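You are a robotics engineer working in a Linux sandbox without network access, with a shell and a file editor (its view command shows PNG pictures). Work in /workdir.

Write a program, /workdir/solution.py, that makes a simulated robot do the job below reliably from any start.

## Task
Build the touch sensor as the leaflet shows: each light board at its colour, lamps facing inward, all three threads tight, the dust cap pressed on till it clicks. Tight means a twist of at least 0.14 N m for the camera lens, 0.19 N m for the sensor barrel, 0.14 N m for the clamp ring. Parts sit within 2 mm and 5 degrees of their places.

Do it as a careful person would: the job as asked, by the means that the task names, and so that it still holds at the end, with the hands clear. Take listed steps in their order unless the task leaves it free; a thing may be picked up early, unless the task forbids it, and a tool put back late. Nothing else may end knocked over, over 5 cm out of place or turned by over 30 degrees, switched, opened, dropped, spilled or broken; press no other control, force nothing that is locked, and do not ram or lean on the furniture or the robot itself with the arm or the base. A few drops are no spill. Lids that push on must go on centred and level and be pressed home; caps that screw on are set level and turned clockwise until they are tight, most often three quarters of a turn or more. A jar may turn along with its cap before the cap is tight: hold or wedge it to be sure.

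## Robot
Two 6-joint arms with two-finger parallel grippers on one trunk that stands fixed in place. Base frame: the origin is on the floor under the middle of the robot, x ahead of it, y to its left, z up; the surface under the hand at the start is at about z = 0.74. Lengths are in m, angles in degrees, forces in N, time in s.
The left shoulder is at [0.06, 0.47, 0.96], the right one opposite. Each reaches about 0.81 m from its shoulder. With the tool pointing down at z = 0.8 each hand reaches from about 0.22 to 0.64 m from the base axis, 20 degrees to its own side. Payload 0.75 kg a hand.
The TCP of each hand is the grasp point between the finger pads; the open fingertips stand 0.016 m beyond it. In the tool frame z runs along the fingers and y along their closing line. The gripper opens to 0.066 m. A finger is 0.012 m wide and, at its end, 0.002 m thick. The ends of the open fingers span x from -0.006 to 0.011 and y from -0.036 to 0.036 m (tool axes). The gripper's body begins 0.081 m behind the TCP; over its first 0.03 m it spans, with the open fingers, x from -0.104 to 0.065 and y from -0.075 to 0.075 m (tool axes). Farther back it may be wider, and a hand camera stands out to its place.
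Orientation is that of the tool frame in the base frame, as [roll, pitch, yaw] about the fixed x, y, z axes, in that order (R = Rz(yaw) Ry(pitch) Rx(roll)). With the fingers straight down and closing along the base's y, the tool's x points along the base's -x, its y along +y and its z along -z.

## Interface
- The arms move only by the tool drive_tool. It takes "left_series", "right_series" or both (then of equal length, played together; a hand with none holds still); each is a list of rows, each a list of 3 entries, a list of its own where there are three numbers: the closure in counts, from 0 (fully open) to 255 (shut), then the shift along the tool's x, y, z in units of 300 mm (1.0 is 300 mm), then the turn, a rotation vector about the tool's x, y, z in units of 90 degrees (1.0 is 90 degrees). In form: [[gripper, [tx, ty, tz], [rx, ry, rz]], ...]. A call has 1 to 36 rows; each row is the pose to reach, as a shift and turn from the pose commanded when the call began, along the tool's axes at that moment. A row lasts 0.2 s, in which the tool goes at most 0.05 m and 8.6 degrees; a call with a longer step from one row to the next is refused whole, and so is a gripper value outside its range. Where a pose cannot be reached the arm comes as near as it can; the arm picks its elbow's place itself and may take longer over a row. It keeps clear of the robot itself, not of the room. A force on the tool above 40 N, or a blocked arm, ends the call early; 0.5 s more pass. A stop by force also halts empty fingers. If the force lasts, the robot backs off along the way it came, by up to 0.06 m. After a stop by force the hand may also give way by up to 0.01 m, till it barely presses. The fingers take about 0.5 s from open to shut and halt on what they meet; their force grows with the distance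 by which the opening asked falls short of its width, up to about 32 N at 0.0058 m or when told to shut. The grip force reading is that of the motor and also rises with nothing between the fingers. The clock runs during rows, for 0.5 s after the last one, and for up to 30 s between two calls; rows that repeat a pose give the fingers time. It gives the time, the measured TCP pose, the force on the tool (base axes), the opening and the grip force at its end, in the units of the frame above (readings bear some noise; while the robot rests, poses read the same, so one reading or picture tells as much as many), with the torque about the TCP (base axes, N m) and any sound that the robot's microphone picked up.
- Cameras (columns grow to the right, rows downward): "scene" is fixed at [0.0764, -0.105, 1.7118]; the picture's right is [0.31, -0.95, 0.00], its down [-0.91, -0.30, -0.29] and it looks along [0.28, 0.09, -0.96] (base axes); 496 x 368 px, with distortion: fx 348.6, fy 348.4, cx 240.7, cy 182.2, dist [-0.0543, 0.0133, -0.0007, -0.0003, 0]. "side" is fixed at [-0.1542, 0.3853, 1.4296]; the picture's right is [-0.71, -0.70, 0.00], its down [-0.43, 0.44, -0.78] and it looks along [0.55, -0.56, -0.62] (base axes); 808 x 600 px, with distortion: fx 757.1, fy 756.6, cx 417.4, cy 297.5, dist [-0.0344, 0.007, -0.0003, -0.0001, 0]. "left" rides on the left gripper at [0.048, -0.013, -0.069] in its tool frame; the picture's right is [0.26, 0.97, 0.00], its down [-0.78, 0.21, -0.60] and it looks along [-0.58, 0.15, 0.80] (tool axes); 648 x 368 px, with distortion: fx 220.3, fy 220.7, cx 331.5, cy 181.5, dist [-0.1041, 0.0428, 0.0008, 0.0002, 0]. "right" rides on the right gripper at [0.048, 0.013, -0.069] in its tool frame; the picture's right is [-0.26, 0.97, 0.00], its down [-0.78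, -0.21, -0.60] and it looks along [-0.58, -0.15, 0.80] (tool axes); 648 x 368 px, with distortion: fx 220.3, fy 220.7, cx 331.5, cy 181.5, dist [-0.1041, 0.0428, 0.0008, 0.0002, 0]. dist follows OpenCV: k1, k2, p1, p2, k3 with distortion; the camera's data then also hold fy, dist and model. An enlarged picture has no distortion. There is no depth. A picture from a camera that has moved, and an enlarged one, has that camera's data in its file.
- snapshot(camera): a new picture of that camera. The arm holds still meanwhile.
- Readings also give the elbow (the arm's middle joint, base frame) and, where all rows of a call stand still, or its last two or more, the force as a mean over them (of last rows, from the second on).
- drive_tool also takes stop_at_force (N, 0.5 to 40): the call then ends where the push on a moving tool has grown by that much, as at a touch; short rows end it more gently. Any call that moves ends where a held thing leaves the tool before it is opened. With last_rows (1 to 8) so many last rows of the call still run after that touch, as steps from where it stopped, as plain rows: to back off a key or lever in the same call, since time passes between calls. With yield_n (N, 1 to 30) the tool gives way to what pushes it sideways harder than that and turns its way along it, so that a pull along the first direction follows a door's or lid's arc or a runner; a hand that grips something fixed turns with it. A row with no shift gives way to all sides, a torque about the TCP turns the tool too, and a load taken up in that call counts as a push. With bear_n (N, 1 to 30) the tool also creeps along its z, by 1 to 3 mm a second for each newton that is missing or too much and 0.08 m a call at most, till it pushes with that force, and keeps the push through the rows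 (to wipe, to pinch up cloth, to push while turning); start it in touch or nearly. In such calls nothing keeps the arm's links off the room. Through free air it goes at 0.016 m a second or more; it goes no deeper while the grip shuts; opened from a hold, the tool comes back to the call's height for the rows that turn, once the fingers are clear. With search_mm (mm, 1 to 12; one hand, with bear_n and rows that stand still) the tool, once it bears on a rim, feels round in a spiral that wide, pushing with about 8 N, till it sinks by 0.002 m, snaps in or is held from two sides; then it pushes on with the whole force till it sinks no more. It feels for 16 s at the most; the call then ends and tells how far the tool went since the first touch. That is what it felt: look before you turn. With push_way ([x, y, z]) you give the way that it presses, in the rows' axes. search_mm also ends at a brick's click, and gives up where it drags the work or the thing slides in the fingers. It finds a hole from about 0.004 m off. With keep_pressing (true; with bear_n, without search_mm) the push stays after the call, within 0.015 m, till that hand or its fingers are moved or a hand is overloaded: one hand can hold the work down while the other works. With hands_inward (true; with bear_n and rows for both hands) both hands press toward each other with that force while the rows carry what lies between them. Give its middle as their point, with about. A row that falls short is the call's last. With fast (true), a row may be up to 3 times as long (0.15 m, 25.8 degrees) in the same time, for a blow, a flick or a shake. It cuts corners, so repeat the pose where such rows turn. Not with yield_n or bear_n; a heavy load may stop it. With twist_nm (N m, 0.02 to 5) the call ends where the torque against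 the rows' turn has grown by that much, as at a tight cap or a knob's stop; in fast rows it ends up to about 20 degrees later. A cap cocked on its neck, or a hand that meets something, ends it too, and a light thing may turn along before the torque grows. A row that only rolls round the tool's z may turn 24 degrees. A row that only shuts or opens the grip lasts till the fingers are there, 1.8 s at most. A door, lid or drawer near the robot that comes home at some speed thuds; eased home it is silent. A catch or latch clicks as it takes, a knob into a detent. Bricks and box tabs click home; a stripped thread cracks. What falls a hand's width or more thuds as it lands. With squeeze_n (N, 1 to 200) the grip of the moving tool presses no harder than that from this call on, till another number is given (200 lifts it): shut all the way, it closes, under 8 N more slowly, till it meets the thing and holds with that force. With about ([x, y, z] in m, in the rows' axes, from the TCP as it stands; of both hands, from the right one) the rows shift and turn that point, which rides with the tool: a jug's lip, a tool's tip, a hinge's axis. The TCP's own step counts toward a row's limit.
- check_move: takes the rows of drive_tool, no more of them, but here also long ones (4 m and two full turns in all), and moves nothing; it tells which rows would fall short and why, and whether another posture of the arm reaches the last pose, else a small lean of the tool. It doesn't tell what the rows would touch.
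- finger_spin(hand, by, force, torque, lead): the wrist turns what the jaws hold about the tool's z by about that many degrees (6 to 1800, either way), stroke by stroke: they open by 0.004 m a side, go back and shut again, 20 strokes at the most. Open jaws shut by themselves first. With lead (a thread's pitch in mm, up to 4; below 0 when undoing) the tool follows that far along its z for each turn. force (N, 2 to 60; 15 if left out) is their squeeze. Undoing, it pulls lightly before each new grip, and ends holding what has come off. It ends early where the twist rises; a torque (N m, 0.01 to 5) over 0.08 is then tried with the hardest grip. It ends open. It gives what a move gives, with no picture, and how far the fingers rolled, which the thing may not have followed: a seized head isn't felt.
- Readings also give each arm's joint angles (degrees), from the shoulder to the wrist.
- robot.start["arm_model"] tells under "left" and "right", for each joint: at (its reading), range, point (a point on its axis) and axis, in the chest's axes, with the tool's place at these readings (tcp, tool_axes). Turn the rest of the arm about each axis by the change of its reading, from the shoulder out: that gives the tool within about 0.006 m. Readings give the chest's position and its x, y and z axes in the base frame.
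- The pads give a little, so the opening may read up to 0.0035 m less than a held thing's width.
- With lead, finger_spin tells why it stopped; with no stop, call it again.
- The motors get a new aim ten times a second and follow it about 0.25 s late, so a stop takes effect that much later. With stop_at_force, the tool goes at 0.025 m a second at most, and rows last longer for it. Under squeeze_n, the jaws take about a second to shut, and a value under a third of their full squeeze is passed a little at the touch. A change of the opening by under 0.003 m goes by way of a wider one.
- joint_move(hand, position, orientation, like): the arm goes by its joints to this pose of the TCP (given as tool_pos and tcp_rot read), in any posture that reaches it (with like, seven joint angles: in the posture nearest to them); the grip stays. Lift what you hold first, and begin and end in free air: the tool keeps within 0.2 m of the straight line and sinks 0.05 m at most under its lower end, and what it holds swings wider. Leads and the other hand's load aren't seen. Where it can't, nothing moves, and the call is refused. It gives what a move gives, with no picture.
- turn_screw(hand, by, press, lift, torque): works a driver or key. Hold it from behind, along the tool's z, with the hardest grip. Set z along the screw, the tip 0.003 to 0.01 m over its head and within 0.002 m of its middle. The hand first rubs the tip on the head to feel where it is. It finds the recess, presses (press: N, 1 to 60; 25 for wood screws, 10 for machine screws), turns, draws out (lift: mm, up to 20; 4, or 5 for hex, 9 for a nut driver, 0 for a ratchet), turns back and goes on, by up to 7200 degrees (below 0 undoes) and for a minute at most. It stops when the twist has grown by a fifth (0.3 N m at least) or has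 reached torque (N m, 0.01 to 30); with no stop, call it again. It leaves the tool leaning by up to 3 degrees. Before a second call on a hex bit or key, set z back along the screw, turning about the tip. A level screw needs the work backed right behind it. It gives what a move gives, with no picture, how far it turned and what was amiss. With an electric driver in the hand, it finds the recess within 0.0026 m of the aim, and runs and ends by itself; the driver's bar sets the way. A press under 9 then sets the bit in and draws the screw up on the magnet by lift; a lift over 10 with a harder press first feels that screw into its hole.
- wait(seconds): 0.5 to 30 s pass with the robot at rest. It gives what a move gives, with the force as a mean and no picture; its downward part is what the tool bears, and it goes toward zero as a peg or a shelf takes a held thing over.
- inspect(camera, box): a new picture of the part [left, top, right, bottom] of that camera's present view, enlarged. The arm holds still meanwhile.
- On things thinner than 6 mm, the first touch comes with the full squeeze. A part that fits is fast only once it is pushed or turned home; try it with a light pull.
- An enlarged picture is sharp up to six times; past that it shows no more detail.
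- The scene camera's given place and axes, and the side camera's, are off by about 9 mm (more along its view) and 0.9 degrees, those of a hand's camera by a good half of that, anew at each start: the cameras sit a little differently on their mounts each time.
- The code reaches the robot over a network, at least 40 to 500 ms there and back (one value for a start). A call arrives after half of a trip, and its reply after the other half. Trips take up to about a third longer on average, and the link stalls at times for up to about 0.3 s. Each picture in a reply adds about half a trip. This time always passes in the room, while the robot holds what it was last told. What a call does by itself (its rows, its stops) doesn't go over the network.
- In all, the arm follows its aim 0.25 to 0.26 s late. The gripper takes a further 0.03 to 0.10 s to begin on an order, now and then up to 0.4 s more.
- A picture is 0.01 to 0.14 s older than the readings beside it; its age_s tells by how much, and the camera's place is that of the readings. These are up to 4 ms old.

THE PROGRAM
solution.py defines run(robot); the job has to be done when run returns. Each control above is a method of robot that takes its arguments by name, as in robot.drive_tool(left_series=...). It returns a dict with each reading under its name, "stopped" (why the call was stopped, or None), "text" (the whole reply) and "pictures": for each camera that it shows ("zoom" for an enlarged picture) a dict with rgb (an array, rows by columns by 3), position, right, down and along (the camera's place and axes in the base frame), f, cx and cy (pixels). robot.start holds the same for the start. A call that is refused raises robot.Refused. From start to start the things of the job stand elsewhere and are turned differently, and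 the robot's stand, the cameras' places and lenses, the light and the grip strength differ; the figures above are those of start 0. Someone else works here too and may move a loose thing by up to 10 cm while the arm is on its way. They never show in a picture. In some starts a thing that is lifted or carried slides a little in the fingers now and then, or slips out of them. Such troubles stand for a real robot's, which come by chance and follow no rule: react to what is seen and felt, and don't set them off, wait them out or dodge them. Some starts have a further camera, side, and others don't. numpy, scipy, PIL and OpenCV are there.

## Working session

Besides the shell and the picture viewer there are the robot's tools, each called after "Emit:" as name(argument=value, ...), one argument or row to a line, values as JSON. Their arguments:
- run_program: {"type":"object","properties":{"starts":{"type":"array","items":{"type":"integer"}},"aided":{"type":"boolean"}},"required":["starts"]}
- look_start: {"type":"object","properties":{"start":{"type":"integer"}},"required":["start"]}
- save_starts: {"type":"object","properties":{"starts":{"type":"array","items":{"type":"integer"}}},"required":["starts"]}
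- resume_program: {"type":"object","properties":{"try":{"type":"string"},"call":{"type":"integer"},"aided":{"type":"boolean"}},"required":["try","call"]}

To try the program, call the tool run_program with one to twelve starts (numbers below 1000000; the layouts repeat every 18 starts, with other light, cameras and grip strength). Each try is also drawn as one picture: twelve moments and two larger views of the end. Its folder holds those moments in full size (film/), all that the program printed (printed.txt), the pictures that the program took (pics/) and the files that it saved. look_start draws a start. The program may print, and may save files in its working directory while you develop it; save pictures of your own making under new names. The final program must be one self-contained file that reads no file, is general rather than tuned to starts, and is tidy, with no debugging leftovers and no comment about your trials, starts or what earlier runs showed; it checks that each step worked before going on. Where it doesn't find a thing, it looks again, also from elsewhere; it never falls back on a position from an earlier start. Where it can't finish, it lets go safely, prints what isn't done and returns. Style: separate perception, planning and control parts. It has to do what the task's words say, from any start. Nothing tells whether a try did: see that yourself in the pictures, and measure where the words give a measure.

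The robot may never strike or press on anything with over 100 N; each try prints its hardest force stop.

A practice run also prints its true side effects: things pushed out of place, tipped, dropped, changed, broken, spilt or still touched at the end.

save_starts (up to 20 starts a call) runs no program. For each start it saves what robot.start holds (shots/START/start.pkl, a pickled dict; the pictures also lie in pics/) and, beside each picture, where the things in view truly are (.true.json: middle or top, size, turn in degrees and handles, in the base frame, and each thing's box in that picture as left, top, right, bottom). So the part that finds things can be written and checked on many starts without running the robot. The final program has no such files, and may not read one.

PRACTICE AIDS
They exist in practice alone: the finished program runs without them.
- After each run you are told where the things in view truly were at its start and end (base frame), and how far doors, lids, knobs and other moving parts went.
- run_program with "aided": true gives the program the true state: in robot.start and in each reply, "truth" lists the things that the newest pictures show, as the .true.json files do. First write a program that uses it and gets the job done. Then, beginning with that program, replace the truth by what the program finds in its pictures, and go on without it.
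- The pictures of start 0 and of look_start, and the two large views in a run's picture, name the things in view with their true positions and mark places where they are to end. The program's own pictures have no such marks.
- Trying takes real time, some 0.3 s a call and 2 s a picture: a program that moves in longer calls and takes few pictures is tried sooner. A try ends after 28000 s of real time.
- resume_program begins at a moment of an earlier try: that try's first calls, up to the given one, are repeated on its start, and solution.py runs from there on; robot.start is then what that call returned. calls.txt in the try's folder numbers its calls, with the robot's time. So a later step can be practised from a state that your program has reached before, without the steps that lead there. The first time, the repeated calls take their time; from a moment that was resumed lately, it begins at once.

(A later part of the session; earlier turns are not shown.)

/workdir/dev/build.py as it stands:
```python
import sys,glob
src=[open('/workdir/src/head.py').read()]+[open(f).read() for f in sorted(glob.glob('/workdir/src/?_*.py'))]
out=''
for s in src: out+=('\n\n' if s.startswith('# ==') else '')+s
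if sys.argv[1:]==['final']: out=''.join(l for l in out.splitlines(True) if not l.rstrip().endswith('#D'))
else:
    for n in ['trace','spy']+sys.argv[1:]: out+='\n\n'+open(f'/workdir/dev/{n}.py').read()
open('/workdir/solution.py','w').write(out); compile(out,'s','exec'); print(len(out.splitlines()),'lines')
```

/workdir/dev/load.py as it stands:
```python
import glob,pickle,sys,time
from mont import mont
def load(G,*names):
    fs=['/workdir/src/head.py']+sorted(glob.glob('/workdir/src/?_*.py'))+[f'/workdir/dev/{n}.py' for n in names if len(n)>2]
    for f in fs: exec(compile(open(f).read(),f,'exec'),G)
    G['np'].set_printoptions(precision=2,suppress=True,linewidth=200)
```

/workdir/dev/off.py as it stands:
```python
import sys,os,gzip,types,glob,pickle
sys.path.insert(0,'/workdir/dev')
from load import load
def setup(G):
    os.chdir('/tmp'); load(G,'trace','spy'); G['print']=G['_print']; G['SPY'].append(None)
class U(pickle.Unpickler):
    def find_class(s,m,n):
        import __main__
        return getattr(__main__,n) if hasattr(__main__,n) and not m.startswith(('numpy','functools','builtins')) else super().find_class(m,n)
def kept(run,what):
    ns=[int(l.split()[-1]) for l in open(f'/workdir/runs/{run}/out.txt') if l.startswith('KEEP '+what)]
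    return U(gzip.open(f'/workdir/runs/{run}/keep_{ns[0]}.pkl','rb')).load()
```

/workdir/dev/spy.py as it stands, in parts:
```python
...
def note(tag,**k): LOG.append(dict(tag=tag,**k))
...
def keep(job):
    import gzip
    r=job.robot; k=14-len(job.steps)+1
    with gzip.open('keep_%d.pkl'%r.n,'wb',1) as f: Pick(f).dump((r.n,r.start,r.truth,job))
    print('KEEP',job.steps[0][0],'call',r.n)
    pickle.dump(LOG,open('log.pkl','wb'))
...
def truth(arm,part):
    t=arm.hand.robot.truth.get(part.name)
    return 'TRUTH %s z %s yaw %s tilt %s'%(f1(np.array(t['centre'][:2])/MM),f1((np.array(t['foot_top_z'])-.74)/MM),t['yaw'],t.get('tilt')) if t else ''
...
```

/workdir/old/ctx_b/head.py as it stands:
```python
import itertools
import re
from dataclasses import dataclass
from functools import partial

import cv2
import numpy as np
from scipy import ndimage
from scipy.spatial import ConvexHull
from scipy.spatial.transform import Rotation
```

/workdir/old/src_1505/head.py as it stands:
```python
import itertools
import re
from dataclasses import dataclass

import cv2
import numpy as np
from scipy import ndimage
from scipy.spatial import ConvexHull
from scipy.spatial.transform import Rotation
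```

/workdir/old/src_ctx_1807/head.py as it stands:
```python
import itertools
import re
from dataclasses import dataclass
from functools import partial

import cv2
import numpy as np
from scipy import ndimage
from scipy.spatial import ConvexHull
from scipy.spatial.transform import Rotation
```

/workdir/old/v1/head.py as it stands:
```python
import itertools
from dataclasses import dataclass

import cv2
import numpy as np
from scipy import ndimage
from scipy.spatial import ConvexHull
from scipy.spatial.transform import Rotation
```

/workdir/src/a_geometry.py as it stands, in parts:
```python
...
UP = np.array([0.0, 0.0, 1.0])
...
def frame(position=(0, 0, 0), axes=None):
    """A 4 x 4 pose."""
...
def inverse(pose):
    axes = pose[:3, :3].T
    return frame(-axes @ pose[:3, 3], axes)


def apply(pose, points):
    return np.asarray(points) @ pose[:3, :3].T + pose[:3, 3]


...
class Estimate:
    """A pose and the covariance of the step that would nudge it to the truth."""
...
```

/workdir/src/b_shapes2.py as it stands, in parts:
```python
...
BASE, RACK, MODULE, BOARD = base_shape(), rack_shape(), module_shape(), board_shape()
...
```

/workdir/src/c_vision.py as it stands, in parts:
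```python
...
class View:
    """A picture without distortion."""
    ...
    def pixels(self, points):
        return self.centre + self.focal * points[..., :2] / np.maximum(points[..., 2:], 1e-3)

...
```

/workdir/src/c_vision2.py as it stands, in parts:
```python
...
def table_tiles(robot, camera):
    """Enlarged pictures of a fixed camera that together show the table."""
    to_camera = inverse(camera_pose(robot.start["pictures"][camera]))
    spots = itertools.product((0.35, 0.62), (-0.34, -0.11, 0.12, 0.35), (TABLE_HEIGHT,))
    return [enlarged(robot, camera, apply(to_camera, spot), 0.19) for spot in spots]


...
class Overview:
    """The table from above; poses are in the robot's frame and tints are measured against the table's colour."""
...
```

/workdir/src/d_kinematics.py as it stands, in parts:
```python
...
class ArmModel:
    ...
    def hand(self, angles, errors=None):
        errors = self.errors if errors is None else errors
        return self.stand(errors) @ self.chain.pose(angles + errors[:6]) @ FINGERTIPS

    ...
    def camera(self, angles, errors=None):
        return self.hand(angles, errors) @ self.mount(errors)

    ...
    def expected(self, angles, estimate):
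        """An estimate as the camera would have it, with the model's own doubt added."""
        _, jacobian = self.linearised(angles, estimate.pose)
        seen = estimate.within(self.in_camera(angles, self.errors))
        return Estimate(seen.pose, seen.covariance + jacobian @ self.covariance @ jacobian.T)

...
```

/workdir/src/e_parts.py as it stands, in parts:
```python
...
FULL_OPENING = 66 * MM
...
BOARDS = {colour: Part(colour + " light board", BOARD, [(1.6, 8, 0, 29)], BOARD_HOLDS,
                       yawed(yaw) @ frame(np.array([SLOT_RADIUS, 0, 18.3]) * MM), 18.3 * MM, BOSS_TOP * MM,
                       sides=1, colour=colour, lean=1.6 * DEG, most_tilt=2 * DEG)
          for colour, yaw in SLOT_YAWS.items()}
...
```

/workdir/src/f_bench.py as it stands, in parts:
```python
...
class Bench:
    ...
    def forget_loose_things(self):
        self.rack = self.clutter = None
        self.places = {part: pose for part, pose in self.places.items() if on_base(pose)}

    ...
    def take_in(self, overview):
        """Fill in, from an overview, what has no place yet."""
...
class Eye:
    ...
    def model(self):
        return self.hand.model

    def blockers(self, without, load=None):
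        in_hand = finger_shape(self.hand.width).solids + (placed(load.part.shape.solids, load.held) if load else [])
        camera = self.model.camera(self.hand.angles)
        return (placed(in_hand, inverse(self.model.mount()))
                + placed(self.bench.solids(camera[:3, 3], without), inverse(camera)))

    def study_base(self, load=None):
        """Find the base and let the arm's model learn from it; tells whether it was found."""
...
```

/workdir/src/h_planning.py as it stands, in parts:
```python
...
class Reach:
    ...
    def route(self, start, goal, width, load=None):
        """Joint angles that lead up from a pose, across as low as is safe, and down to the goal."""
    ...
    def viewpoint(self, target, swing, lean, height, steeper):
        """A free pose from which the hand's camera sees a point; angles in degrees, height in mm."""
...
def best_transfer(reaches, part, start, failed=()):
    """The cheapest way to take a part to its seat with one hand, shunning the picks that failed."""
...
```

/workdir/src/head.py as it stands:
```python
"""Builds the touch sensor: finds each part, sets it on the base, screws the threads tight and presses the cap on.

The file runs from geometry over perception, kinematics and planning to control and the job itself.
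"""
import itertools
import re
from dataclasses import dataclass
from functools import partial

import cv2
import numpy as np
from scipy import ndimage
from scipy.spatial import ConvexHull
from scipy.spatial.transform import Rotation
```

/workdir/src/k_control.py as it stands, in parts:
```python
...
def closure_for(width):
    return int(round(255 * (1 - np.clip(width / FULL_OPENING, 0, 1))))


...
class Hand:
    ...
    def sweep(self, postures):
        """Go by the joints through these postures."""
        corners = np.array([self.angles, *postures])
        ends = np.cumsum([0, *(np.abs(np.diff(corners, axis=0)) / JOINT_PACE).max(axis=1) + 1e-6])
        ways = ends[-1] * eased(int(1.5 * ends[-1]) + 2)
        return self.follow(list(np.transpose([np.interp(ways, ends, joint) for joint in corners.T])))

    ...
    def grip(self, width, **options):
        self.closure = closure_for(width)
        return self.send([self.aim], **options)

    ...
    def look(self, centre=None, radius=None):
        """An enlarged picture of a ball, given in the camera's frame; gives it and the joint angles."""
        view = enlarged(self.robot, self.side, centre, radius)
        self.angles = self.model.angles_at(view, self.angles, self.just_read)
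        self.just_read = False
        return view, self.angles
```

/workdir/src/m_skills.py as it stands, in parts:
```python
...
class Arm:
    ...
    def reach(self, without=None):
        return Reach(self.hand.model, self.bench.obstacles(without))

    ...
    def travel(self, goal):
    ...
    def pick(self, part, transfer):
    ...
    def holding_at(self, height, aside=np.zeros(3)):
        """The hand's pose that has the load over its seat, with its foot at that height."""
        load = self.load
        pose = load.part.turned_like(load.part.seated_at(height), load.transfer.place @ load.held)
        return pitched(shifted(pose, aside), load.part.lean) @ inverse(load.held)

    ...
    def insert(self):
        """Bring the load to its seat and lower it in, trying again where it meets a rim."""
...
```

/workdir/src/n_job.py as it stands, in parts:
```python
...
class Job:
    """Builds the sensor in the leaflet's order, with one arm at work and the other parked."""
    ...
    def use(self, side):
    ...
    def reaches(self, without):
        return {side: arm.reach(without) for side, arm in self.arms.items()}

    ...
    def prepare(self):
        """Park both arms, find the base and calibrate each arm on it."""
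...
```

View /workdir/runs/051_start58/film/06_509s.png

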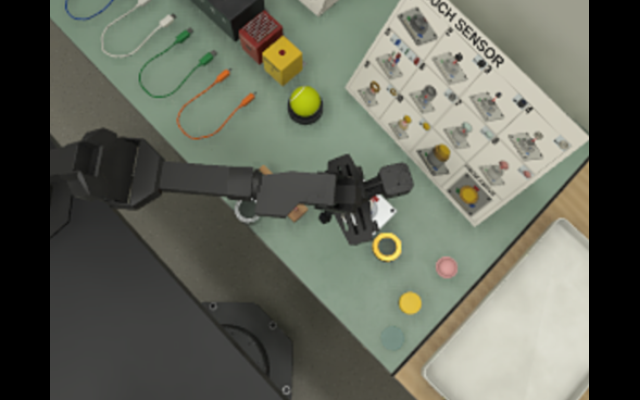

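```bash
cd /workdir; cat > dev/x_dropper.py <<'E'
def drop_board(job,part,rng):
    T=best_transfer(job.reaches(part),part,job.bench.places[part]); arm=job.use(T.side); arm.pick(part,T); h=arm.hand
    way=arm.reach().route(h.pose,arm.holding_at(.068),h.width,arm.load); f=rng.uniform(.15,.85)
    h.sweep([way[0],way[0]+f*(way[1]-way[0])]); h.closure=closure_for(h.width+.006); arm.load=None
    h.sweep([way[1]]); h.grip(FULL_OPENING); return f
def seed(robot): return int(abs(robot.start['left_tool_pos'][0]*1e4+robot.start['right_tool_pos'][1]*1e6))
E
cat > dev/x_data.py <<'E'
def go(robot):
    job=Job(robot); job.prepare(); rng=np.random.default_rng(seed(robot))
    parts=[BOARDS[c] for c in rng.permutation(['blue','red','green'])[:2]]
    for p in parts: _print(p.colour,'%.2f'%drop_board(job,p,rng))
    job.use(None); tiles=table_tiles(robot,'scene'); note('tiles',n=robot.n); job.bench.forget_loose_things(); job.bench.take_in(Overview(tiles))
    keep(job)
    for p in parts:
        t=robot.truth[p.name]; _print(p.colour,t['centre'],t['yaw'],t['tilt'],t['foot_top_z'])
        c=np.array(t['centre']); at=apply(inverse(job.bench.to_robot),c)
        arm=job.use('left')
        for swing in (-40,40):
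            arm.travel(arm.reach().viewpoint(at,swing,5,65,15)); arm.eye.study_base()
            C=arm.hand.model.camera(arm.hand.angles); v,a=arm.hand.look(apply(inverse(C),at),.035)
            note('lying',n=robot.n,colour=p.colour,camera=arm.hand.model.camera(a),at=at,truth=robot.truth[p.name],blockers=arm.eye.blockers(p),expected=arm.hand.model.expected(a,Estimate(frame(at),np.zeros((6,6)))).covariance)
    arm.travel(arm.reach().viewpoint(apply(job.bench.rack,UP*.016),30,25,60,10))
    C=arm.hand.model.camera(arm.hand.angles); v,a=arm.hand.look(apply(inverse(C)@job.bench.rack,UP*.016),.07)
    note('rack',n=robot.n,camera=arm.hand.model.camera(a),rack=job.bench.rack,blockers=arm.eye.blockers(RACK))
E
python3 dev/build.py x_dropper x_data
```

```text
2349 lines
```

Emit:
run_program(
  starts=[0,1,2,3,4,5,6,8,9,11],
  aided=true,
)

```text
start 0: the program ran to its end; ended at 217 s after 105 calls; force stops 0; side effects: none; picture: runs/066_start0/film.png
truly, at the start (base frame, m): camera module middle [0.388, 0.206, 0.751], turned 84.0 degrees; diffuser ring middle [0.431, -0.028, 0.746], turned 125.0 degrees; red light board middle [0.392, 0.052, 0.76], turned -90.0 degrees; green light board middle [0.392, 0.148, 0.76], turned -90.0 degrees; blue light board middle [0.392, 0.1, 0.76], turned -90.0 degrees; clear window middle [0.569, -0.029, 0.746], turned 2.0 degrees; gel dome middle [0.313, -0.251, 0.749], turned 27.0 degrees; camera lens middle [0.381, -0.262, 0.746], turned -161.0 degrees; sensor barrel middle [0.461, 0.134, 0.761], turned 140.0 degrees; clamp ring middle [0.415, -0.098, 0.749], turned -83.0 degrees; dust cap middle [0.462, -0.182, 0.749], turned 97.0 degrees; tennis ball middle [0.573, 0.205, 0.777], turned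 -90.0 degrees; orange lead middle [0.396, 0.35, 0.743]; orange plug middle [0.494, 0.308, 0.746], turned -90.0 degrees; sensor leaflet middle [0.76, -0.06, 0.873], turned -81.0 degrees; white cloth tray middle [0.558, -0.475, 0.757], turned -90.0 degrees
truly, at the end (base frame, m): camera module middle [0.388, 0.206, 0.751], turned 84.0 degrees; diffuser ring middle [0.431, -0.028, 0.746], turned 125.0 degrees; red light board middle [0.428, 0.034, 0.742], turned -177.0 degrees; green light board middle [0.364, 0.003, 0.742], turned -1.0 degrees; blue light board middle [0.392, 0.1, 0.76], turned -90.0 degrees; clear window middle [0.569, -0.029, 0.746], turned 2.0 degrees; gel dome middle [0.313, -0.251, 0.749], turned 27.0 degrees; camera lens middle [0.381, -0.262, 0.746], turned -161.0 degrees; sensor barrel middle [0.461, 0.134, 0.761], turned 140.0 degrees; clamp ring middle [0.415, -0.098, 0.749], turned -83.0 degrees; dust cap middle [0.462, -0.182, 0.749], turned 97.0 degrees; orange lead middle [0.396, 0.35, 0.743]; orange plug middle [0.494, 0.308, 0.746], turned -90.0 degrees; tennis ball middle [0.573, 0.205, 0.777], turned -90.0 degrees; orange plug middle [0.494, 0.392, 0.746], turned -90.0 degrees; green plug middle [0.495, 0.451, 0.747], turned -90.0 degrees
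green 0.55
red 0.37
green [0.364, 0.003, 0.742] -1.0 90 [0.74, 0.744]
red [0.428, 0.034, 0.742] -177.0 87 [0.739, 0.745]
real 257 s, cpu 21 s, sim 217 s, 105 calls

start 1: the program ran to its end; ended at 212 s after 110 calls; force stops 0; side effects: none; picture: runs/066_start1/film.png
truly, at the start (base frame, m): camera module middle [0.559, -0.191, 0.751], turned 113.0 degrees; diffuser ring middle [0.38, 0.116, 0.746], turned -96.0 degrees; red light board middle [0.342, 0.002, 0.76], turned -90.0 degrees; green light board middle [0.342, 0.098, 0.76], turned -90.0 degrees; blue light board middle [0.342, 0.05, 0.76], turned -90.0 degrees; clear window middle [0.365, -0.06, 0.746], turned 83.0 degrees; gel dome middle [0.499, -0.298, 0.749], turned -117.0 degrees; camera lens middle [0.342, -0.34, 0.746], turned 59.0 degrees; sensor barrel middle [0.458, -0.012, 0.761], turned 161.0 degrees; clamp ring middle [0.367, -0.19, 0.749], turned -82.0 degrees; dust cap middle [0.519, -0.117, 0.749], turned 176.0 degrees; tennis ball middle [0.523, 0.155, 0.777], turned -90.0 degrees; orange plug middle [0.444, 0.258, 0.746], turned -90.0 degrees; orange lead middle [0.346, 0.3, 0.743]; sensor leaflet middle [0.707, -0.078, 0.873], turned -87.0 degrees; white cloth tray middle [0.508, -0.525, 0.757], turned -90.0 degrees
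truly, at the end (base frame, m): camera module middle [0.559, -0.191, 0.751], turned 113.0 degrees; diffuser ring middle [0.38, 0.116, 0.746], turned -96.0 degrees; red light board middle [0.399, -0.037, 0.754], turned -89.0 degrees; green light board middle [0.342, 0.098, 0.76], turned -90.0 degrees; blue light board middle [0.354, -0.053, 0.754], turned -21.0 degrees; clear window middle [0.365, -0.06, 0.746], turned 83.0 degrees; gel dome middle [0.499, -0.298, 0.749], turned -117.0 degrees; camera lens middle [0.342, -0.34, 0.746], turned 59.0 degrees; sensor barrel middle [0.458, -0.012, 0.761], turned 161.0 degrees; clamp ring middle [0.367, -0.19, 0.749], turned -82.0 degrees; dust cap middle [0.519, -0.117, 0.749], turned 176.0 degrees; orange lead middle [0.346, 0.3, 0.743]; orange plug middle [0.444, 0.258, 0.746], turned -90.0 degrees; tennis ball middle [0.523, 0.155, 0.777], turned -90.0 degrees; orange plug middle [0.444, 0.342, 0.746], turned -90.0 degrees; white cloth tray middle [0.508, -0.525, 0.757], turned -90.0 degrees
blue 0.24
red 0.43
blue [0.354, -0.053, 0.754] -21.0 90 [0.752, 0.756]
red [0.399, -0.037, 0.754] -89.0 0 [0.74, 0.769]
real 250 s, cpu 23 s, sim 212 s, 110 calls

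start 2: the program ran to its end; ended at 210 s after 113 calls; force stops 0; side effects: none; picture: runs/066_start2/film.png
truly, at the start (base frame, m): camera module middle [0.535, 0.13, 0.751], turned 159.0 degrees; diffuser ring middle [0.509, 0.004, 0.746], turned -34.0 degrees; red light board middle [0.342, 0.102, 0.76], turned -90.0 degrees; green light board middle [0.342, 0.198, 0.76], turned -90.0 degrees; blue light board middle [0.342, 0.15, 0.76], turned -90.0 degrees; clear window middle [0.469, 0.089, 0.746], turned 138.0 degrees; gel dome middle [0.35, -0.166, 0.749], turned -79.0 degrees; camera lens middle [0.357, -0.246, 0.746], turned 56.0 degrees; sensor barrel middle [0.415, 0.283, 0.761], turned 161.0 degrees; clamp ring middle [0.343, -0.08, 0.749], turned 136.0 degrees; dust cap middle [0.441, -0.187, 0.749], turned 31.0 degrees; tennis ball middle [0.523, 0.255, 0.777], turned -90.0 degrees; orange plug middle [0.444, 0.358, 0.746], turned -90.0 degrees; orange lead middle [0.346, 0.4, 0.743]; orange plug middle [0.444, 0.442, 0.746], turned -90.0 degrees
truly, at the end (base frame, m): camera module middle [0.535, 0.13, 0.751], turned 159.0 degrees; diffuser ring middle [0.509, 0.004, 0.746], turned -34.0 degrees; red light board middle [0.427, 0.042, 0.75], turned -83.0 degrees; green light board middle [0.531, 0.077, 0.742], turned -54.0 degrees; blue light board middle [0.342, 0.15, 0.76], turned -90.0 degrees; clear window middle [0.469, 0.089, 0.746], turned 138.0 degrees; gel dome middle [0.35, -0.166, 0.749], turned -79.0 degrees; camera lens middle [0.357, -0.246, 0.746], turned 56.0 degrees; sensor barrel middle [0.415, 0.283, 0.761], turned 161.0 degrees; clamp ring middle [0.343, -0.08, 0.749], turned 136.0 degrees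; dust cap middle [0.441, -0.187, 0.749], turned 31.0 degrees; orange lead middle [0.346, 0.4, 0.743]; orange plug middle [0.444, 0.358, 0.746], turned -90.0 degrees; tennis ball middle [0.523, 0.255, 0.777], turned -90.0 degrees; orange plug middle [0.444, 0.442, 0.746], turned -90.0 degrees; green plug middle [0.445, 0.501, 0.747], turned -90.0 degrees
red 0.51
green 0.78
red [0.427, 0.042, 0.75] -83.0 90 [0.748, 0.752]
green [0.531, 0.077, 0.742] -54.0 90 [0.74, 0.744]
real 245 s, cpu 21 s, sim 210 s, 113 calls

start 3: the program ran to its end; ended at 241 s after 107 calls; force stops 0; side effects: none; picture: runs/066_start3/film.png
truly, at the start (base frame, m): camera module middle [0.312, 0.018, 0.751], turned -84.0 degrees; diffuser ring middle [0.509, -0.05, 0.746], turned -82.0 degrees; red light board middle [0.342, 0.102, 0.76], turned -90.0 degrees; green light board middle [0.342, 0.198, 0.76], turned -90.0 degrees; blue light board middle [0.342, 0.15, 0.76], turned -90.0 degrees; clear window middle [0.437, -0.136, 0.746], turned -98.0 degrees; gel dome middle [0.522, -0.202, 0.749], turned -61.0 degrees; camera lens middle [0.283, -0.085, 0.746], turned 77.0 degrees; sensor barrel middle [0.456, 0.158, 0.761], turned 99.0 degrees; clamp ring middle [0.304, -0.229, 0.749], turned 3.0 degrees; dust cap middle [0.445, -0.211, 0.749], turned -176.0 degrees; tennis ball middle [0.523, 0.255, 0.777], turned -90.0 degrees; orange plug middle [0.444, 0.358, 0.746], turned -90.0 degrees; orange lead middle [0.346, 0.4, 0.743]; orange plug middle [0.444, 0.442, 0.746], turned -90.0 degrees; green plug middle [0.445, 0.501, 0.747], turned -90.0 degrees
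truly, at the end (base frame, m): camera module middle [0.312, 0.018, 0.751], turned -84.0 degrees; diffuser ring middle [0.509, -0.05, 0.746], turned -82.0 degrees; red light board middle [0.409, -0.086, 0.742], turned 66.0 degrees; green light board middle [0.351, 0.237, 0.742], turned -120.0 degrees; blue light board middle [0.342, 0.15, 0.76], turned -90.0 degrees; clear window middle [0.437, -0.136, 0.746], turned -98.0 degrees; gel dome middle [0.522, -0.202, 0.749], turned -61.0 degrees; camera lens middle [0.283, -0.085, 0.746], turned 77.0 degrees; sensor barrel middle [0.456, 0.158, 0.761], turned 99.0 degrees; clamp ring middle [0.304, -0.229, 0.749], turned 3.0 degrees; dust cap middle [0.445, -0.211, 0.749], turned -176.0 degrees; tennis ball middle [0.523, 0.255, 0.777], turned -90.0 degrees; orange lead middle [0.346, 0.4, 0.743]; orange plug middle [0.444, 0.358, 0.746], turned -90.0 degrees; orange plug middle [0.444, 0.442, 0.746], turned -90.0 degrees; green plug middle [0.445, 0.501, 0.747], turned -90.0 degrees
red 0.57
green 0.26
red [0.409, -0.086, 0.742] 66.0 90 [0.74, 0.744]
green [0.351, 0.237, 0.742] -120.0 90 [0.74, 0.744]
real 281 s, cpu 20 s, sim 240 s, 107 calls

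start 4: the program ran to its end; ended at 249 s after 110 calls; force stops 0; side effects: none; picture: runs/066_start4/film.png
truly, at the start (base frame, m): camera module middle [0.615, 0.112, 0.751], turned 30.0 degrees; diffuser ring middle [0.522, 0.096, 0.746], turned -144.0 degrees; red light board middle [0.442, 0.102, 0.76], turned -90.0 degrees; green light board middle [0.442, 0.198, 0.76], turned -90.0 degrees; blue light board middle [0.442, 0.15, 0.76], turned -90.0 degrees; clear window middle [0.399, -0.222, 0.746], turned 9.0 degrees; gel dome middle [0.583, -0.205, 0.749], turned -76.0 degrees; camera lens middle [0.549, 0.206, 0.746], turned -63.0 degrees; sensor barrel middle [0.372, 0.163, 0.761], turned -130.0 degrees; clamp ring middle [0.523, -0.089, 0.749], turned -50.0 degrees; dust cap middle [0.474, -0.2, 0.749], turned -40.0 degrees; orange lead middle [0.446, 0.4, 0.743]; tennis ball middle [0.623, 0.255, 0.777], turned -90.0 degrees; orange plug middle [0.544, 0.358, 0.746], turned -90.0 degrees
truly, at the end (base frame, m): camera module middle [0.615, 0.112, 0.751], turned 30.0 degrees; diffuser ring middle [0.522, 0.096, 0.746], turned -144.0 degrees; red light board middle [0.442, 0.102, 0.76], turned -90.0 degrees; green light board middle [0.401, 0.277, 0.742], turned 20.0 degrees; blue light board middle [0.605, 0.17, 0.748], turned -79.0 degrees; clear window middle [0.399, -0.222, 0.746], turned 9.0 degrees; gel dome middle [0.583, -0.205, 0.749], turned -76.0 degrees; camera lens middle [0.549, 0.206, 0.746], turned -63.0 degrees; sensor barrel middle [0.372, 0.163, 0.761], turned -130.0 degrees; clamp ring middle [0.523, -0.089, 0.749], turned -50.0 degrees; dust cap middle [0.474, -0.2, 0.749], turned -40.0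 degrees; orange lead middle [0.446, 0.4, 0.743]; tennis ball middle [0.623, 0.255, 0.777], turned -90.0 degrees; orange plug middle [0.544, 0.358, 0.746], turned -90.0 degrees; orange plug middle [0.544, 0.442, 0.746], turned -90.0 degrees; green plug middle [0.545, 0.501, 0.747], turned -90.0 degrees
blue 0.43
green 0.15
blue [0.605, 0.17, 0.748] -79.0 90 [0.74, 0.756]
green [0.401, 0.277, 0.742] 20.0 90 [0.74, 0.744]
real 287 s, cpu 19 s, sim 248 s, 110 calls

start 5: the program ran to its end; ended at 215 s after 106 calls; force stops 0; side effects: none; picture: runs/066_start5/film.png
truly, at the start (base frame, m): camera module middle [0.55, -0.078, 0.751], turned -170.0 degrees; diffuser ring middle [0.354, 0.313, 0.746], turned -58.0 degrees; red light board middle [0.342, 0.102, 0.76], turned -90.0 degrees; green light board middle [0.342, 0.198, 0.76], turned -90.0 degrees; blue light board middle [0.342, 0.15, 0.76], turned -90.0 degrees; clear window middle [0.306, 0.013, 0.746], turned -130.0 degrees; gel dome middle [0.312, -0.22, 0.749], turned 73.0 degrees; camera lens middle [0.505, 0.119, 0.746], turned -81.0 degrees; sensor barrel middle [0.42, 0.087, 0.761], turned -151.0 degrees; clamp ring middle [0.315, -0.097, 0.749], turned 52.0 degrees; dust cap middle [0.454, -0.116, 0.749], turned 7.0 degrees; tennis ball middle [0.523, 0.255, 0.777], turned -90.0 degrees; orange plug middle [0.444, 0.358, 0.746], turned -90.0 degrees; sensor leaflet middle [0.683, 0.038, 0.873], turned -87.0 degrees; orange lead middle [0.346, 0.4, 0.743]; orange plug middle [0.444, 0.442, 0.746], turned -90.0 degrees
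truly, at the end (base frame, m): camera module middle [0.55, -0.078, 0.751], turned -170.0 degrees; diffuser ring middle [0.354, 0.313, 0.746], turned -58.0 degrees; red light board middle [0.398, 0.01, 0.749], turned 154.0 degrees; green light board middle [0.342, 0.198, 0.76], turned -90.0 degrees; blue light board middle [0.36, 0.064, 0.742], turned 140.0 degrees; clear window middle [0.306, 0.013, 0.746], turned -130.0 degrees; gel dome middle [0.312, -0.22, 0.749], turned 73.0 degrees; camera lens middle [0.505, 0.119, 0.746], turned -81.0 degrees; sensor barrel middle [0.42, 0.087, 0.761], turned -151.0 degrees; clamp ring middle [0.315, -0.097, 0.749], turned 52.0 degrees; dust cap middle [0.454, -0.116, 0.749], turned 7.0 degrees; tennis ball middle [0.523, 0.255, 0.777], turned -90.0 degrees; orange lead middle [0.346, 0.4, 0.743]; orange plug middle [0.444, 0.358, 0.746], turned -90.0 degrees; orange plug middle [0.444, 0.442, 0.746], turned -90.0 degrees; green plug middle [0.445, 0.501, 0.747], turned -90.0 degrees
blue 0.49
red 0.63
blue [0.36, 0.064, 0.742] 140.0 90 [0.74, 0.744]
red [0.398, 0.01, 0.749] 154.0 75 [0.739, 0.759]
real 261 s, cpu 22 s, sim 214 s, 106 calls

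start 6: the program ran to its end; ended at 210 s after 113 calls; force stops 0; side effects: none; picture: runs/066_start6/film.png
truly, at the start (base frame, m): camera module middle [0.528, 0.352, 0.751], turned 167.0 degrees; diffuser ring middle [0.488, 0.285, 0.746], turned 74.0 degrees; red light board middle [0.442, 0.152, 0.76], turned -90.0 degrees; green light board middle [0.442, 0.248, 0.76], turned -90.0 degrees; blue light board middle [0.442, 0.2, 0.76], turned -90.0 degrees; clear window middle [0.396, -0.051, 0.746], turned 4.0 degrees; gel dome middle [0.488, -0.143, 0.749], turned -51.0 degrees; camera lens middle [0.398, 0.119, 0.746], turned 137.0 degrees; sensor barrel middle [0.537, 0.183, 0.761], turned -7.0 degrees; clamp ring middle [0.604, -0.033, 0.749], turned -21.0 degrees; dust cap middle [0.624, -0.13, 0.749], turned 126.0 degrees; orange lead middle [0.446, 0.45, 0.743]; tennis ball middle [0.623, 0.305, 0.777], turned -90.0 degrees; orange plug middle [0.544, 0.408, 0.746], turned -90.0 degrees
truly, at the end (base frame, m): camera module middle [0.528, 0.352, 0.751], turned 167.0 degrees; diffuser ring middle [0.488, 0.285, 0.746], turned 74.0 degrees; red light board middle [0.527, 0.088, 0.75], turned 125.0 degrees; green light board middle [0.487, 0.239, 0.742], turned 81.0 degrees; blue light board middle [0.442, 0.2, 0.76], turned -90.0 degrees; clear window middle [0.396, -0.051, 0.746], turned 4.0 degrees; gel dome middle [0.488, -0.143, 0.749], turned -51.0 degrees; camera lens middle [0.398, 0.119, 0.746], turned 137.0 degrees; sensor barrel middle [0.537, 0.183, 0.761], turned -7.0 degrees; clamp ring middle [0.604, -0.033, 0.749], turned -21.0 degrees; dust cap middle [0.624, -0.13, 0.749], turned 126.0 degrees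; orange lead middle [0.446, 0.45, 0.743]; tennis ball middle [0.623, 0.305, 0.777], turned -90.0 degrees; orange plug middle [0.544, 0.408, 0.746], turned -90.0 degrees; orange plug middle [0.544, 0.492, 0.746], turned -90.0 degrees; green plug middle [0.545, 0.551, 0.747], turned -90.0 degrees
red 0.75
green 0.20
red [0.527, 0.088, 0.75] 125.0 90 [0.748, 0.752]
green [0.487, 0.239, 0.742] 81.0 87 [0.739, 0.745]
real 247 s, cpu 19 s, sim 210 s, 113 calls

start 8: the program ran to its end; ended at 221 s after 110 calls; force stops 0; side effects: none; picture: runs/066_start8/film.png
truly, at the start (base frame, m): camera module middle [0.35, -0.057, 0.751], turned 165.0 degrees; diffuser ring middle [0.586, -0.026, 0.746], turned 165.0 degrees; red light board middle [0.392, 0.102, 0.76], turned -90.0 degrees; green light board middle [0.392, 0.198, 0.76], turned -90.0 degrees; blue light board middle [0.392, 0.15, 0.76], turned -90.0 degrees; clear window middle [0.383, 0.044, 0.746], turned -87.0 degrees; gel dome middle [0.369, -0.238, 0.749], turned 180.0 degrees; camera lens middle [0.474, -0.229, 0.746], turned -177.0 degrees; sensor barrel middle [0.406, -0.152, 0.761], turned -76.0 degrees; clamp ring middle [0.55, 0.099, 0.749], turned -60.0 degrees; dust cap middle [0.521, -0.161, 0.749], turned 170.0 degrees; tennis ball middle [0.573, 0.255, 0.777], turned -90.0 degrees; orange plug middle [0.494, 0.358, 0.746], turned -90.0 degrees; orange lead middle [0.396, 0.4, 0.743]; orange plug middle [0.494, 0.442, 0.746], turned -90.0 degrees
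truly, at the end (base frame, m): camera module middle [0.35, -0.057, 0.751], turned 165.0 degrees; diffuser ring middle [0.586, -0.026, 0.746], turned 165.0 degrees; red light board middle [0.487, 0.02, 0.78], turned -89.0 degrees; green light board middle [0.522, 0.065, 0.742], turned -93.0 degrees; blue light board middle [0.392, 0.15, 0.76], turned -90.0 degrees; clear window middle [0.383, 0.044, 0.746], turned -87.0 degrees; gel dome middle [0.369, -0.238, 0.749], turned 180.0 degrees; camera lens middle [0.474, -0.229, 0.746], turned -177.0 degrees; sensor barrel middle [0.406, -0.152, 0.761], turned -76.0 degrees; clamp ring middle [0.55, 0.099, 0.749], turned -60.0 degrees; dust cap middle [0.521, -0.161, 0.749], turned 170.0 degrees; orange lead middle [0.396, 0.4, 0.743]; tennis ball middle [0.573, 0.255, 0.777], turned -90.0 degrees; orange plug middle [0.494, 0.358, 0.746], turned -90.0 degrees; orange plug middle [0.494, 0.442, 0.746], turned -90.0 degrees; green plug middle [0.495, 0.501, 0.747], turned -90.0 degrees
red 0.74
green 0.62
red [0.487, 0.02, 0.78] -89.0 0 [0.766, 0.795]
green [0.522, 0.065, 0.742] -93.0 87 [0.739, 0.745]
real 257 s, cpu 20 s, sim 221 s, 110 calls

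start 9: the program ran to its end; ended at 234 s after 106 calls; force stops 0; side effects: none; picture: runs/066_start9/film.png
truly, at the start (base frame, m): camera module middle [0.402, 0.3, 0.751], turned 57.0 degrees; diffuser ring middle [0.503, -0.064, 0.746], turned 69.0 degrees; red light board middle [0.342, 0.202, 0.76], turned -90.0 degrees; green light board middle [0.342, 0.298, 0.76], turned -90.0 degrees; blue light board middle [0.342, 0.25, 0.76], turned -90.0 degrees; clear window middle [0.359, -0.002, 0.746], turned -160.0 degrees; gel dome middle [0.352, -0.09, 0.749], turned 13.0 degrees; camera lens middle [0.378, 0.101, 0.746], turned 98.0 degrees; sensor barrel middle [0.315, 0.113, 0.761], turned 177.0 degrees; clamp ring middle [0.484, 0.2, 0.749], turned 76.0 degrees; dust cap middle [0.435, -0.092, 0.749], turned -132.0 degrees; tennis ball middle [0.523, 0.355, 0.777], turned -90.0 degrees; orange plug middle [0.444, 0.458, 0.746], turned -90.0 degrees; orange lead middle [0.346, 0.5, 0.743]; orange plug middle [0.444, 0.542, 0.746], turned -90.0 degrees; green plug middle [0.445, 0.601, 0.747], turned -90.0 degrees
truly, at the end (base frame, m): camera module middle [0.409, 0.373, 0.751], turned 57.0 degrees; diffuser ring middle [0.503, -0.064, 0.746], turned 69.0 degrees; red light board middle [0.402, 0.011, 0.742], turned -174.0 degrees; green light board middle [0.342, 0.298, 0.76], turned -90.0 degrees; blue light board middle [0.459, 0.254, 0.748], turned -24.0 degrees; clear window middle [0.359, -0.002, 0.746], turned -160.0 degrees; gel dome middle [0.352, -0.09, 0.749], turned 13.0 degrees; camera lens middle [0.378, 0.101, 0.746], turned 98.0 degrees; sensor barrel middle [0.315, 0.113, 0.761], turned 177.0 degrees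; clamp ring middle [0.484, 0.2, 0.749], turned 76.0 degrees; dust cap middle [0.435, -0.092, 0.749], turned -132.0 degrees; orange lead middle [0.346, 0.5, 0.743]; tennis ball middle [0.523, 0.355, 0.777], turned -90.0 degrees; orange plug middle [0.444, 0.458, 0.746], turned -90.0 degrees; orange plug middle [0.444, 0.542, 0.746], turned -90.0 degrees; green plug middle [0.445, 0.601, 0.747], turned -90.0 degrees
red 0.55
blue 0.61
red [0.402, 0.011, 0.742] -174.0 87 [0.739, 0.745]
blue [0.459, 0.254, 0.748] -24.0 90 [0.74, 0.756]
real 271 s, cpu 24 s, sim 233 s, 106 calls

start 11: the program ran to its end; ended at 210 s after 106 calls; force stops 0; side effects: none; picture: runs/066_start11/film.png
truly, at the start (base frame, m): camera module middle [0.38, 0.271, 0.751], turned -83.0 degrees; diffuser ring middle [0.377, 0.157, 0.746], turned 157.0 degrees; red light board middle [0.342, 0.152, 0.76], turned -90.0 degrees; green light board middle [0.342, 0.248, 0.76], turned -90.0 degrees; blue light board middle [0.342, 0.2, 0.76], turned -90.0 degrees; clear window middle [0.278, -0.124, 0.746], turned 85.0 degrees; gel dome middle [0.368, -0.135, 0.749], turned 93.0 degrees; camera lens middle [0.564, 0.031, 0.746], turned -127.0 degrees; sensor barrel middle [0.418, 0.337, 0.761], turned 59.0 degrees; clamp ring middle [0.421, -0.055, 0.749], turned 165.0 degrees; dust cap middle [0.469, -0.167, 0.749], turned 20.0 degrees; tennis ball middle [0.523, 0.305, 0.777], turned -90.0 degrees; orange plug middle [0.444, 0.408, 0.746], turned -90.0 degrees; orange lead middle [0.346, 0.45, 0.743]; orange plug middle [0.444, 0.492, 0.746], turned -90.0 degrees; green plug middle [0.445, 0.551, 0.747], turned -90.0 degrees
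truly, at the end (base frame, m): camera module middle [0.38, 0.271, 0.751], turned -83.0 degrees; diffuser ring middle [0.377, 0.157, 0.746], turned 157.0 degrees; red light board middle [0.45, 0.046, 0.772], turned -89.0 degrees; green light board middle [0.342, 0.248, 0.76], turned -90.0 degrees; blue light board middle [0.379, 0.079, 0.742], turned 105.0 degrees; clear window middle [0.278, -0.124, 0.746], turned 85.0 degrees; gel dome middle [0.368, -0.135, 0.749], turned 93.0 degrees; camera lens middle [0.564, 0.031, 0.746], turned -127.0 degrees; sensor barrel middle [0.418, 0.337, 0.761], turned 59.0 degrees; clamp ring middle [0.421, -0.055, 0.749], turned 165.0 degrees; dust cap middle [0.469, -0.167, 0.749], turned 20.0 degrees; orange lead middle [0.346, 0.45, 0.743]; tennis ball middle [0.523, 0.305, 0.777], turned -90.0 degrees; orange plug middle [0.444, 0.408, 0.746], turned -90.0 degrees; orange plug middle [0.444, 0.492, 0.746], turned -90.0 degrees; green plug middle [0.445, 0.551, 0.747], turned -90.0 degrees
blue 0.58
red 0.85
blue [0.379, 0.079, 0.742] 105.0 90 [0.74, 0.744]
red [0.45, 0.046, 0.772] -89.0 63 [0.758, 0.786]
real 255 s, cpu 22 s, sim 209 s, 106 calls
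```

```bash
cd /workdir; cat > dev/fal.py <<'E'
import sys; sys.path.insert(0,'/workdir/dev')
from off import *
def pic(e): z=dict(e['zoom']); z['rgb']=cv2.imdecode(z['rgb'],1); return z
def cases(pat='066*'):
    for d in sorted(glob.glob('/workdir/runs/'+pat)):
        L=pickle.load(open(d+'/log.pkl','rb')); calls={e['n']:e for e in L if e['tag']=='call'}
        yield d.split('/')[-1],L,calls
import cv2
E
cat > /tmp/r.py <<'E'
import sys; sys.path.insert(0,'/workdir/dev')
from fal import *
setup(globals())
A,B=[],[]
for run,L,calls in cases():
    n=[e['n'] for e in L if e['tag']=='tiles'][0]
    O=Overview([View(pic(calls[k])) for k in range(n-7,n+1)]); pickle.dump(O,open(f'/tmp/ov_{run}.pkl','wb'))
    for i,e in enumerate([e for e in L if e['tag']=='lying']):
        im=pic(calls[e['n']])['rgb']; h,w=im.shape[:2]; B.append(cv2.resize(im[:,w//2-h*6//10:w//2+h*6//10],(180,150),interpolation=cv2.INTER_AREA))
        if i%2==0:
            u,v=O.view.pixels(apply(O.to_camera,e['truth']['centre'])).astype(int); A.append(cv2.resize(O.view.raw[v-45:v+45,u-45:u+45].clip(0,255).astype(np.uint8),(180,180)))
im=np.vstack([np.hstack(A[:10]),np.hstack(B[0:20:2]),np.hstack(B[1:20:2]),np.hstack(A[10:]),np.hstack(B[20::2]),np.hstack(B[21::2])])
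cv2.imwrite('/workdir/v/a.png',im[...,::-1])
E
python3 /tmp/r.py
```

```text
(no output)
```

View /workdir/v/a.png

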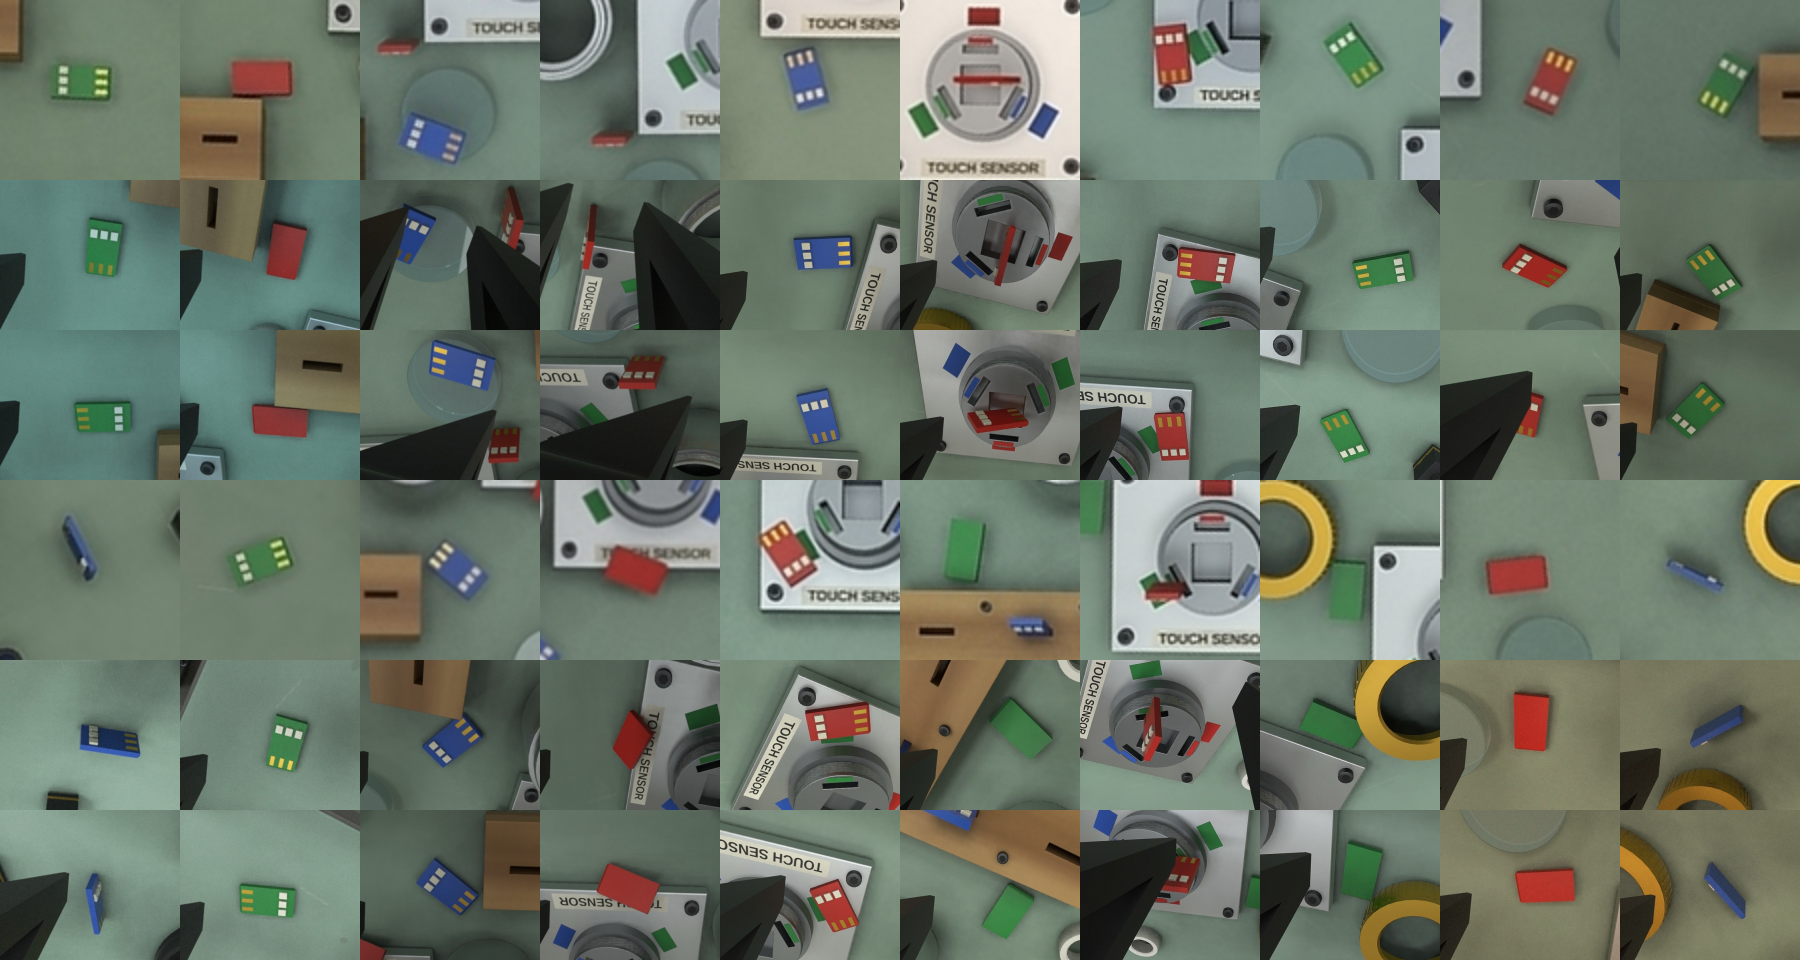

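```bash
cd /workdir; wc -l src/*; ls dev old; cat dev/build.py
```

```text
   140 src/a_geometry.py
   119 src/b_shapes.py
    83 src/b_shapes2.py
   167 src/c_vision.py
   191 src/c_vision2.py
   179 src/d_kinematics.py
   160 src/e_parts.py
   183 src/f_bench.py
   186 src/h_planning.py
    14 src/head.py
   231 src/k_control.py
   389 src/m_skills.py
   190 src/n_job.py
  2232 total
dev:
__pycache__
axes.pkl
b.sh
build.py
bundle.py
crops.py
fal.py
fit0.py
fitparts.py
fits.py
jplot.py
lags.py
lib.py
load.py
mont.py
noise.py
noise2.py
off.py
over.py
parts.pkl
parts2.pkl
pics.py
plans.py
plot.py
replay.py
spy.py
svy.py
t5.py
trace.py
vote.py
x_1.py
x_2.py
x_all.py
x_blue.py
x_bv.py
x_cal.py
x_cap.py
x_ctl.py
x_data.py
x_df.py
x_dropper.py
x_grip.py
x_keep.py
x_leaf.py
x_line.py
x_nudge.py
x_pb.py
x_phys.py
x_rel.py
x_sl.py
x_sysid.py
x_tw.py
x_views.py
x_w.py

old:
ctx_b
final_1.py
src_1505
src_ctx_1807
v1
import sys,glob
src=[open('/workdir/src/head.py').read()]+[open(f).read() for f in sorted(glob.glob('/workdir/src/?_*.py'))]
out=''
for s in src: out+=('\n\n' if s.startswith('# ==') else '')+s
if sys.argv[1:]==['final']: out=''.join(l for l in out.splitlines(True) if not l.rstrip().endswith('#D'))
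else:
    for n in ['trace','spy']+sys.argv[1:]: out+='\n\n'+open(f'/workdir/dev/{n}.py').read()
open('/workdir/solution.py','w').write(out); compile(out,'s','exec'); print(len(out.splitlines()),'lines')
```

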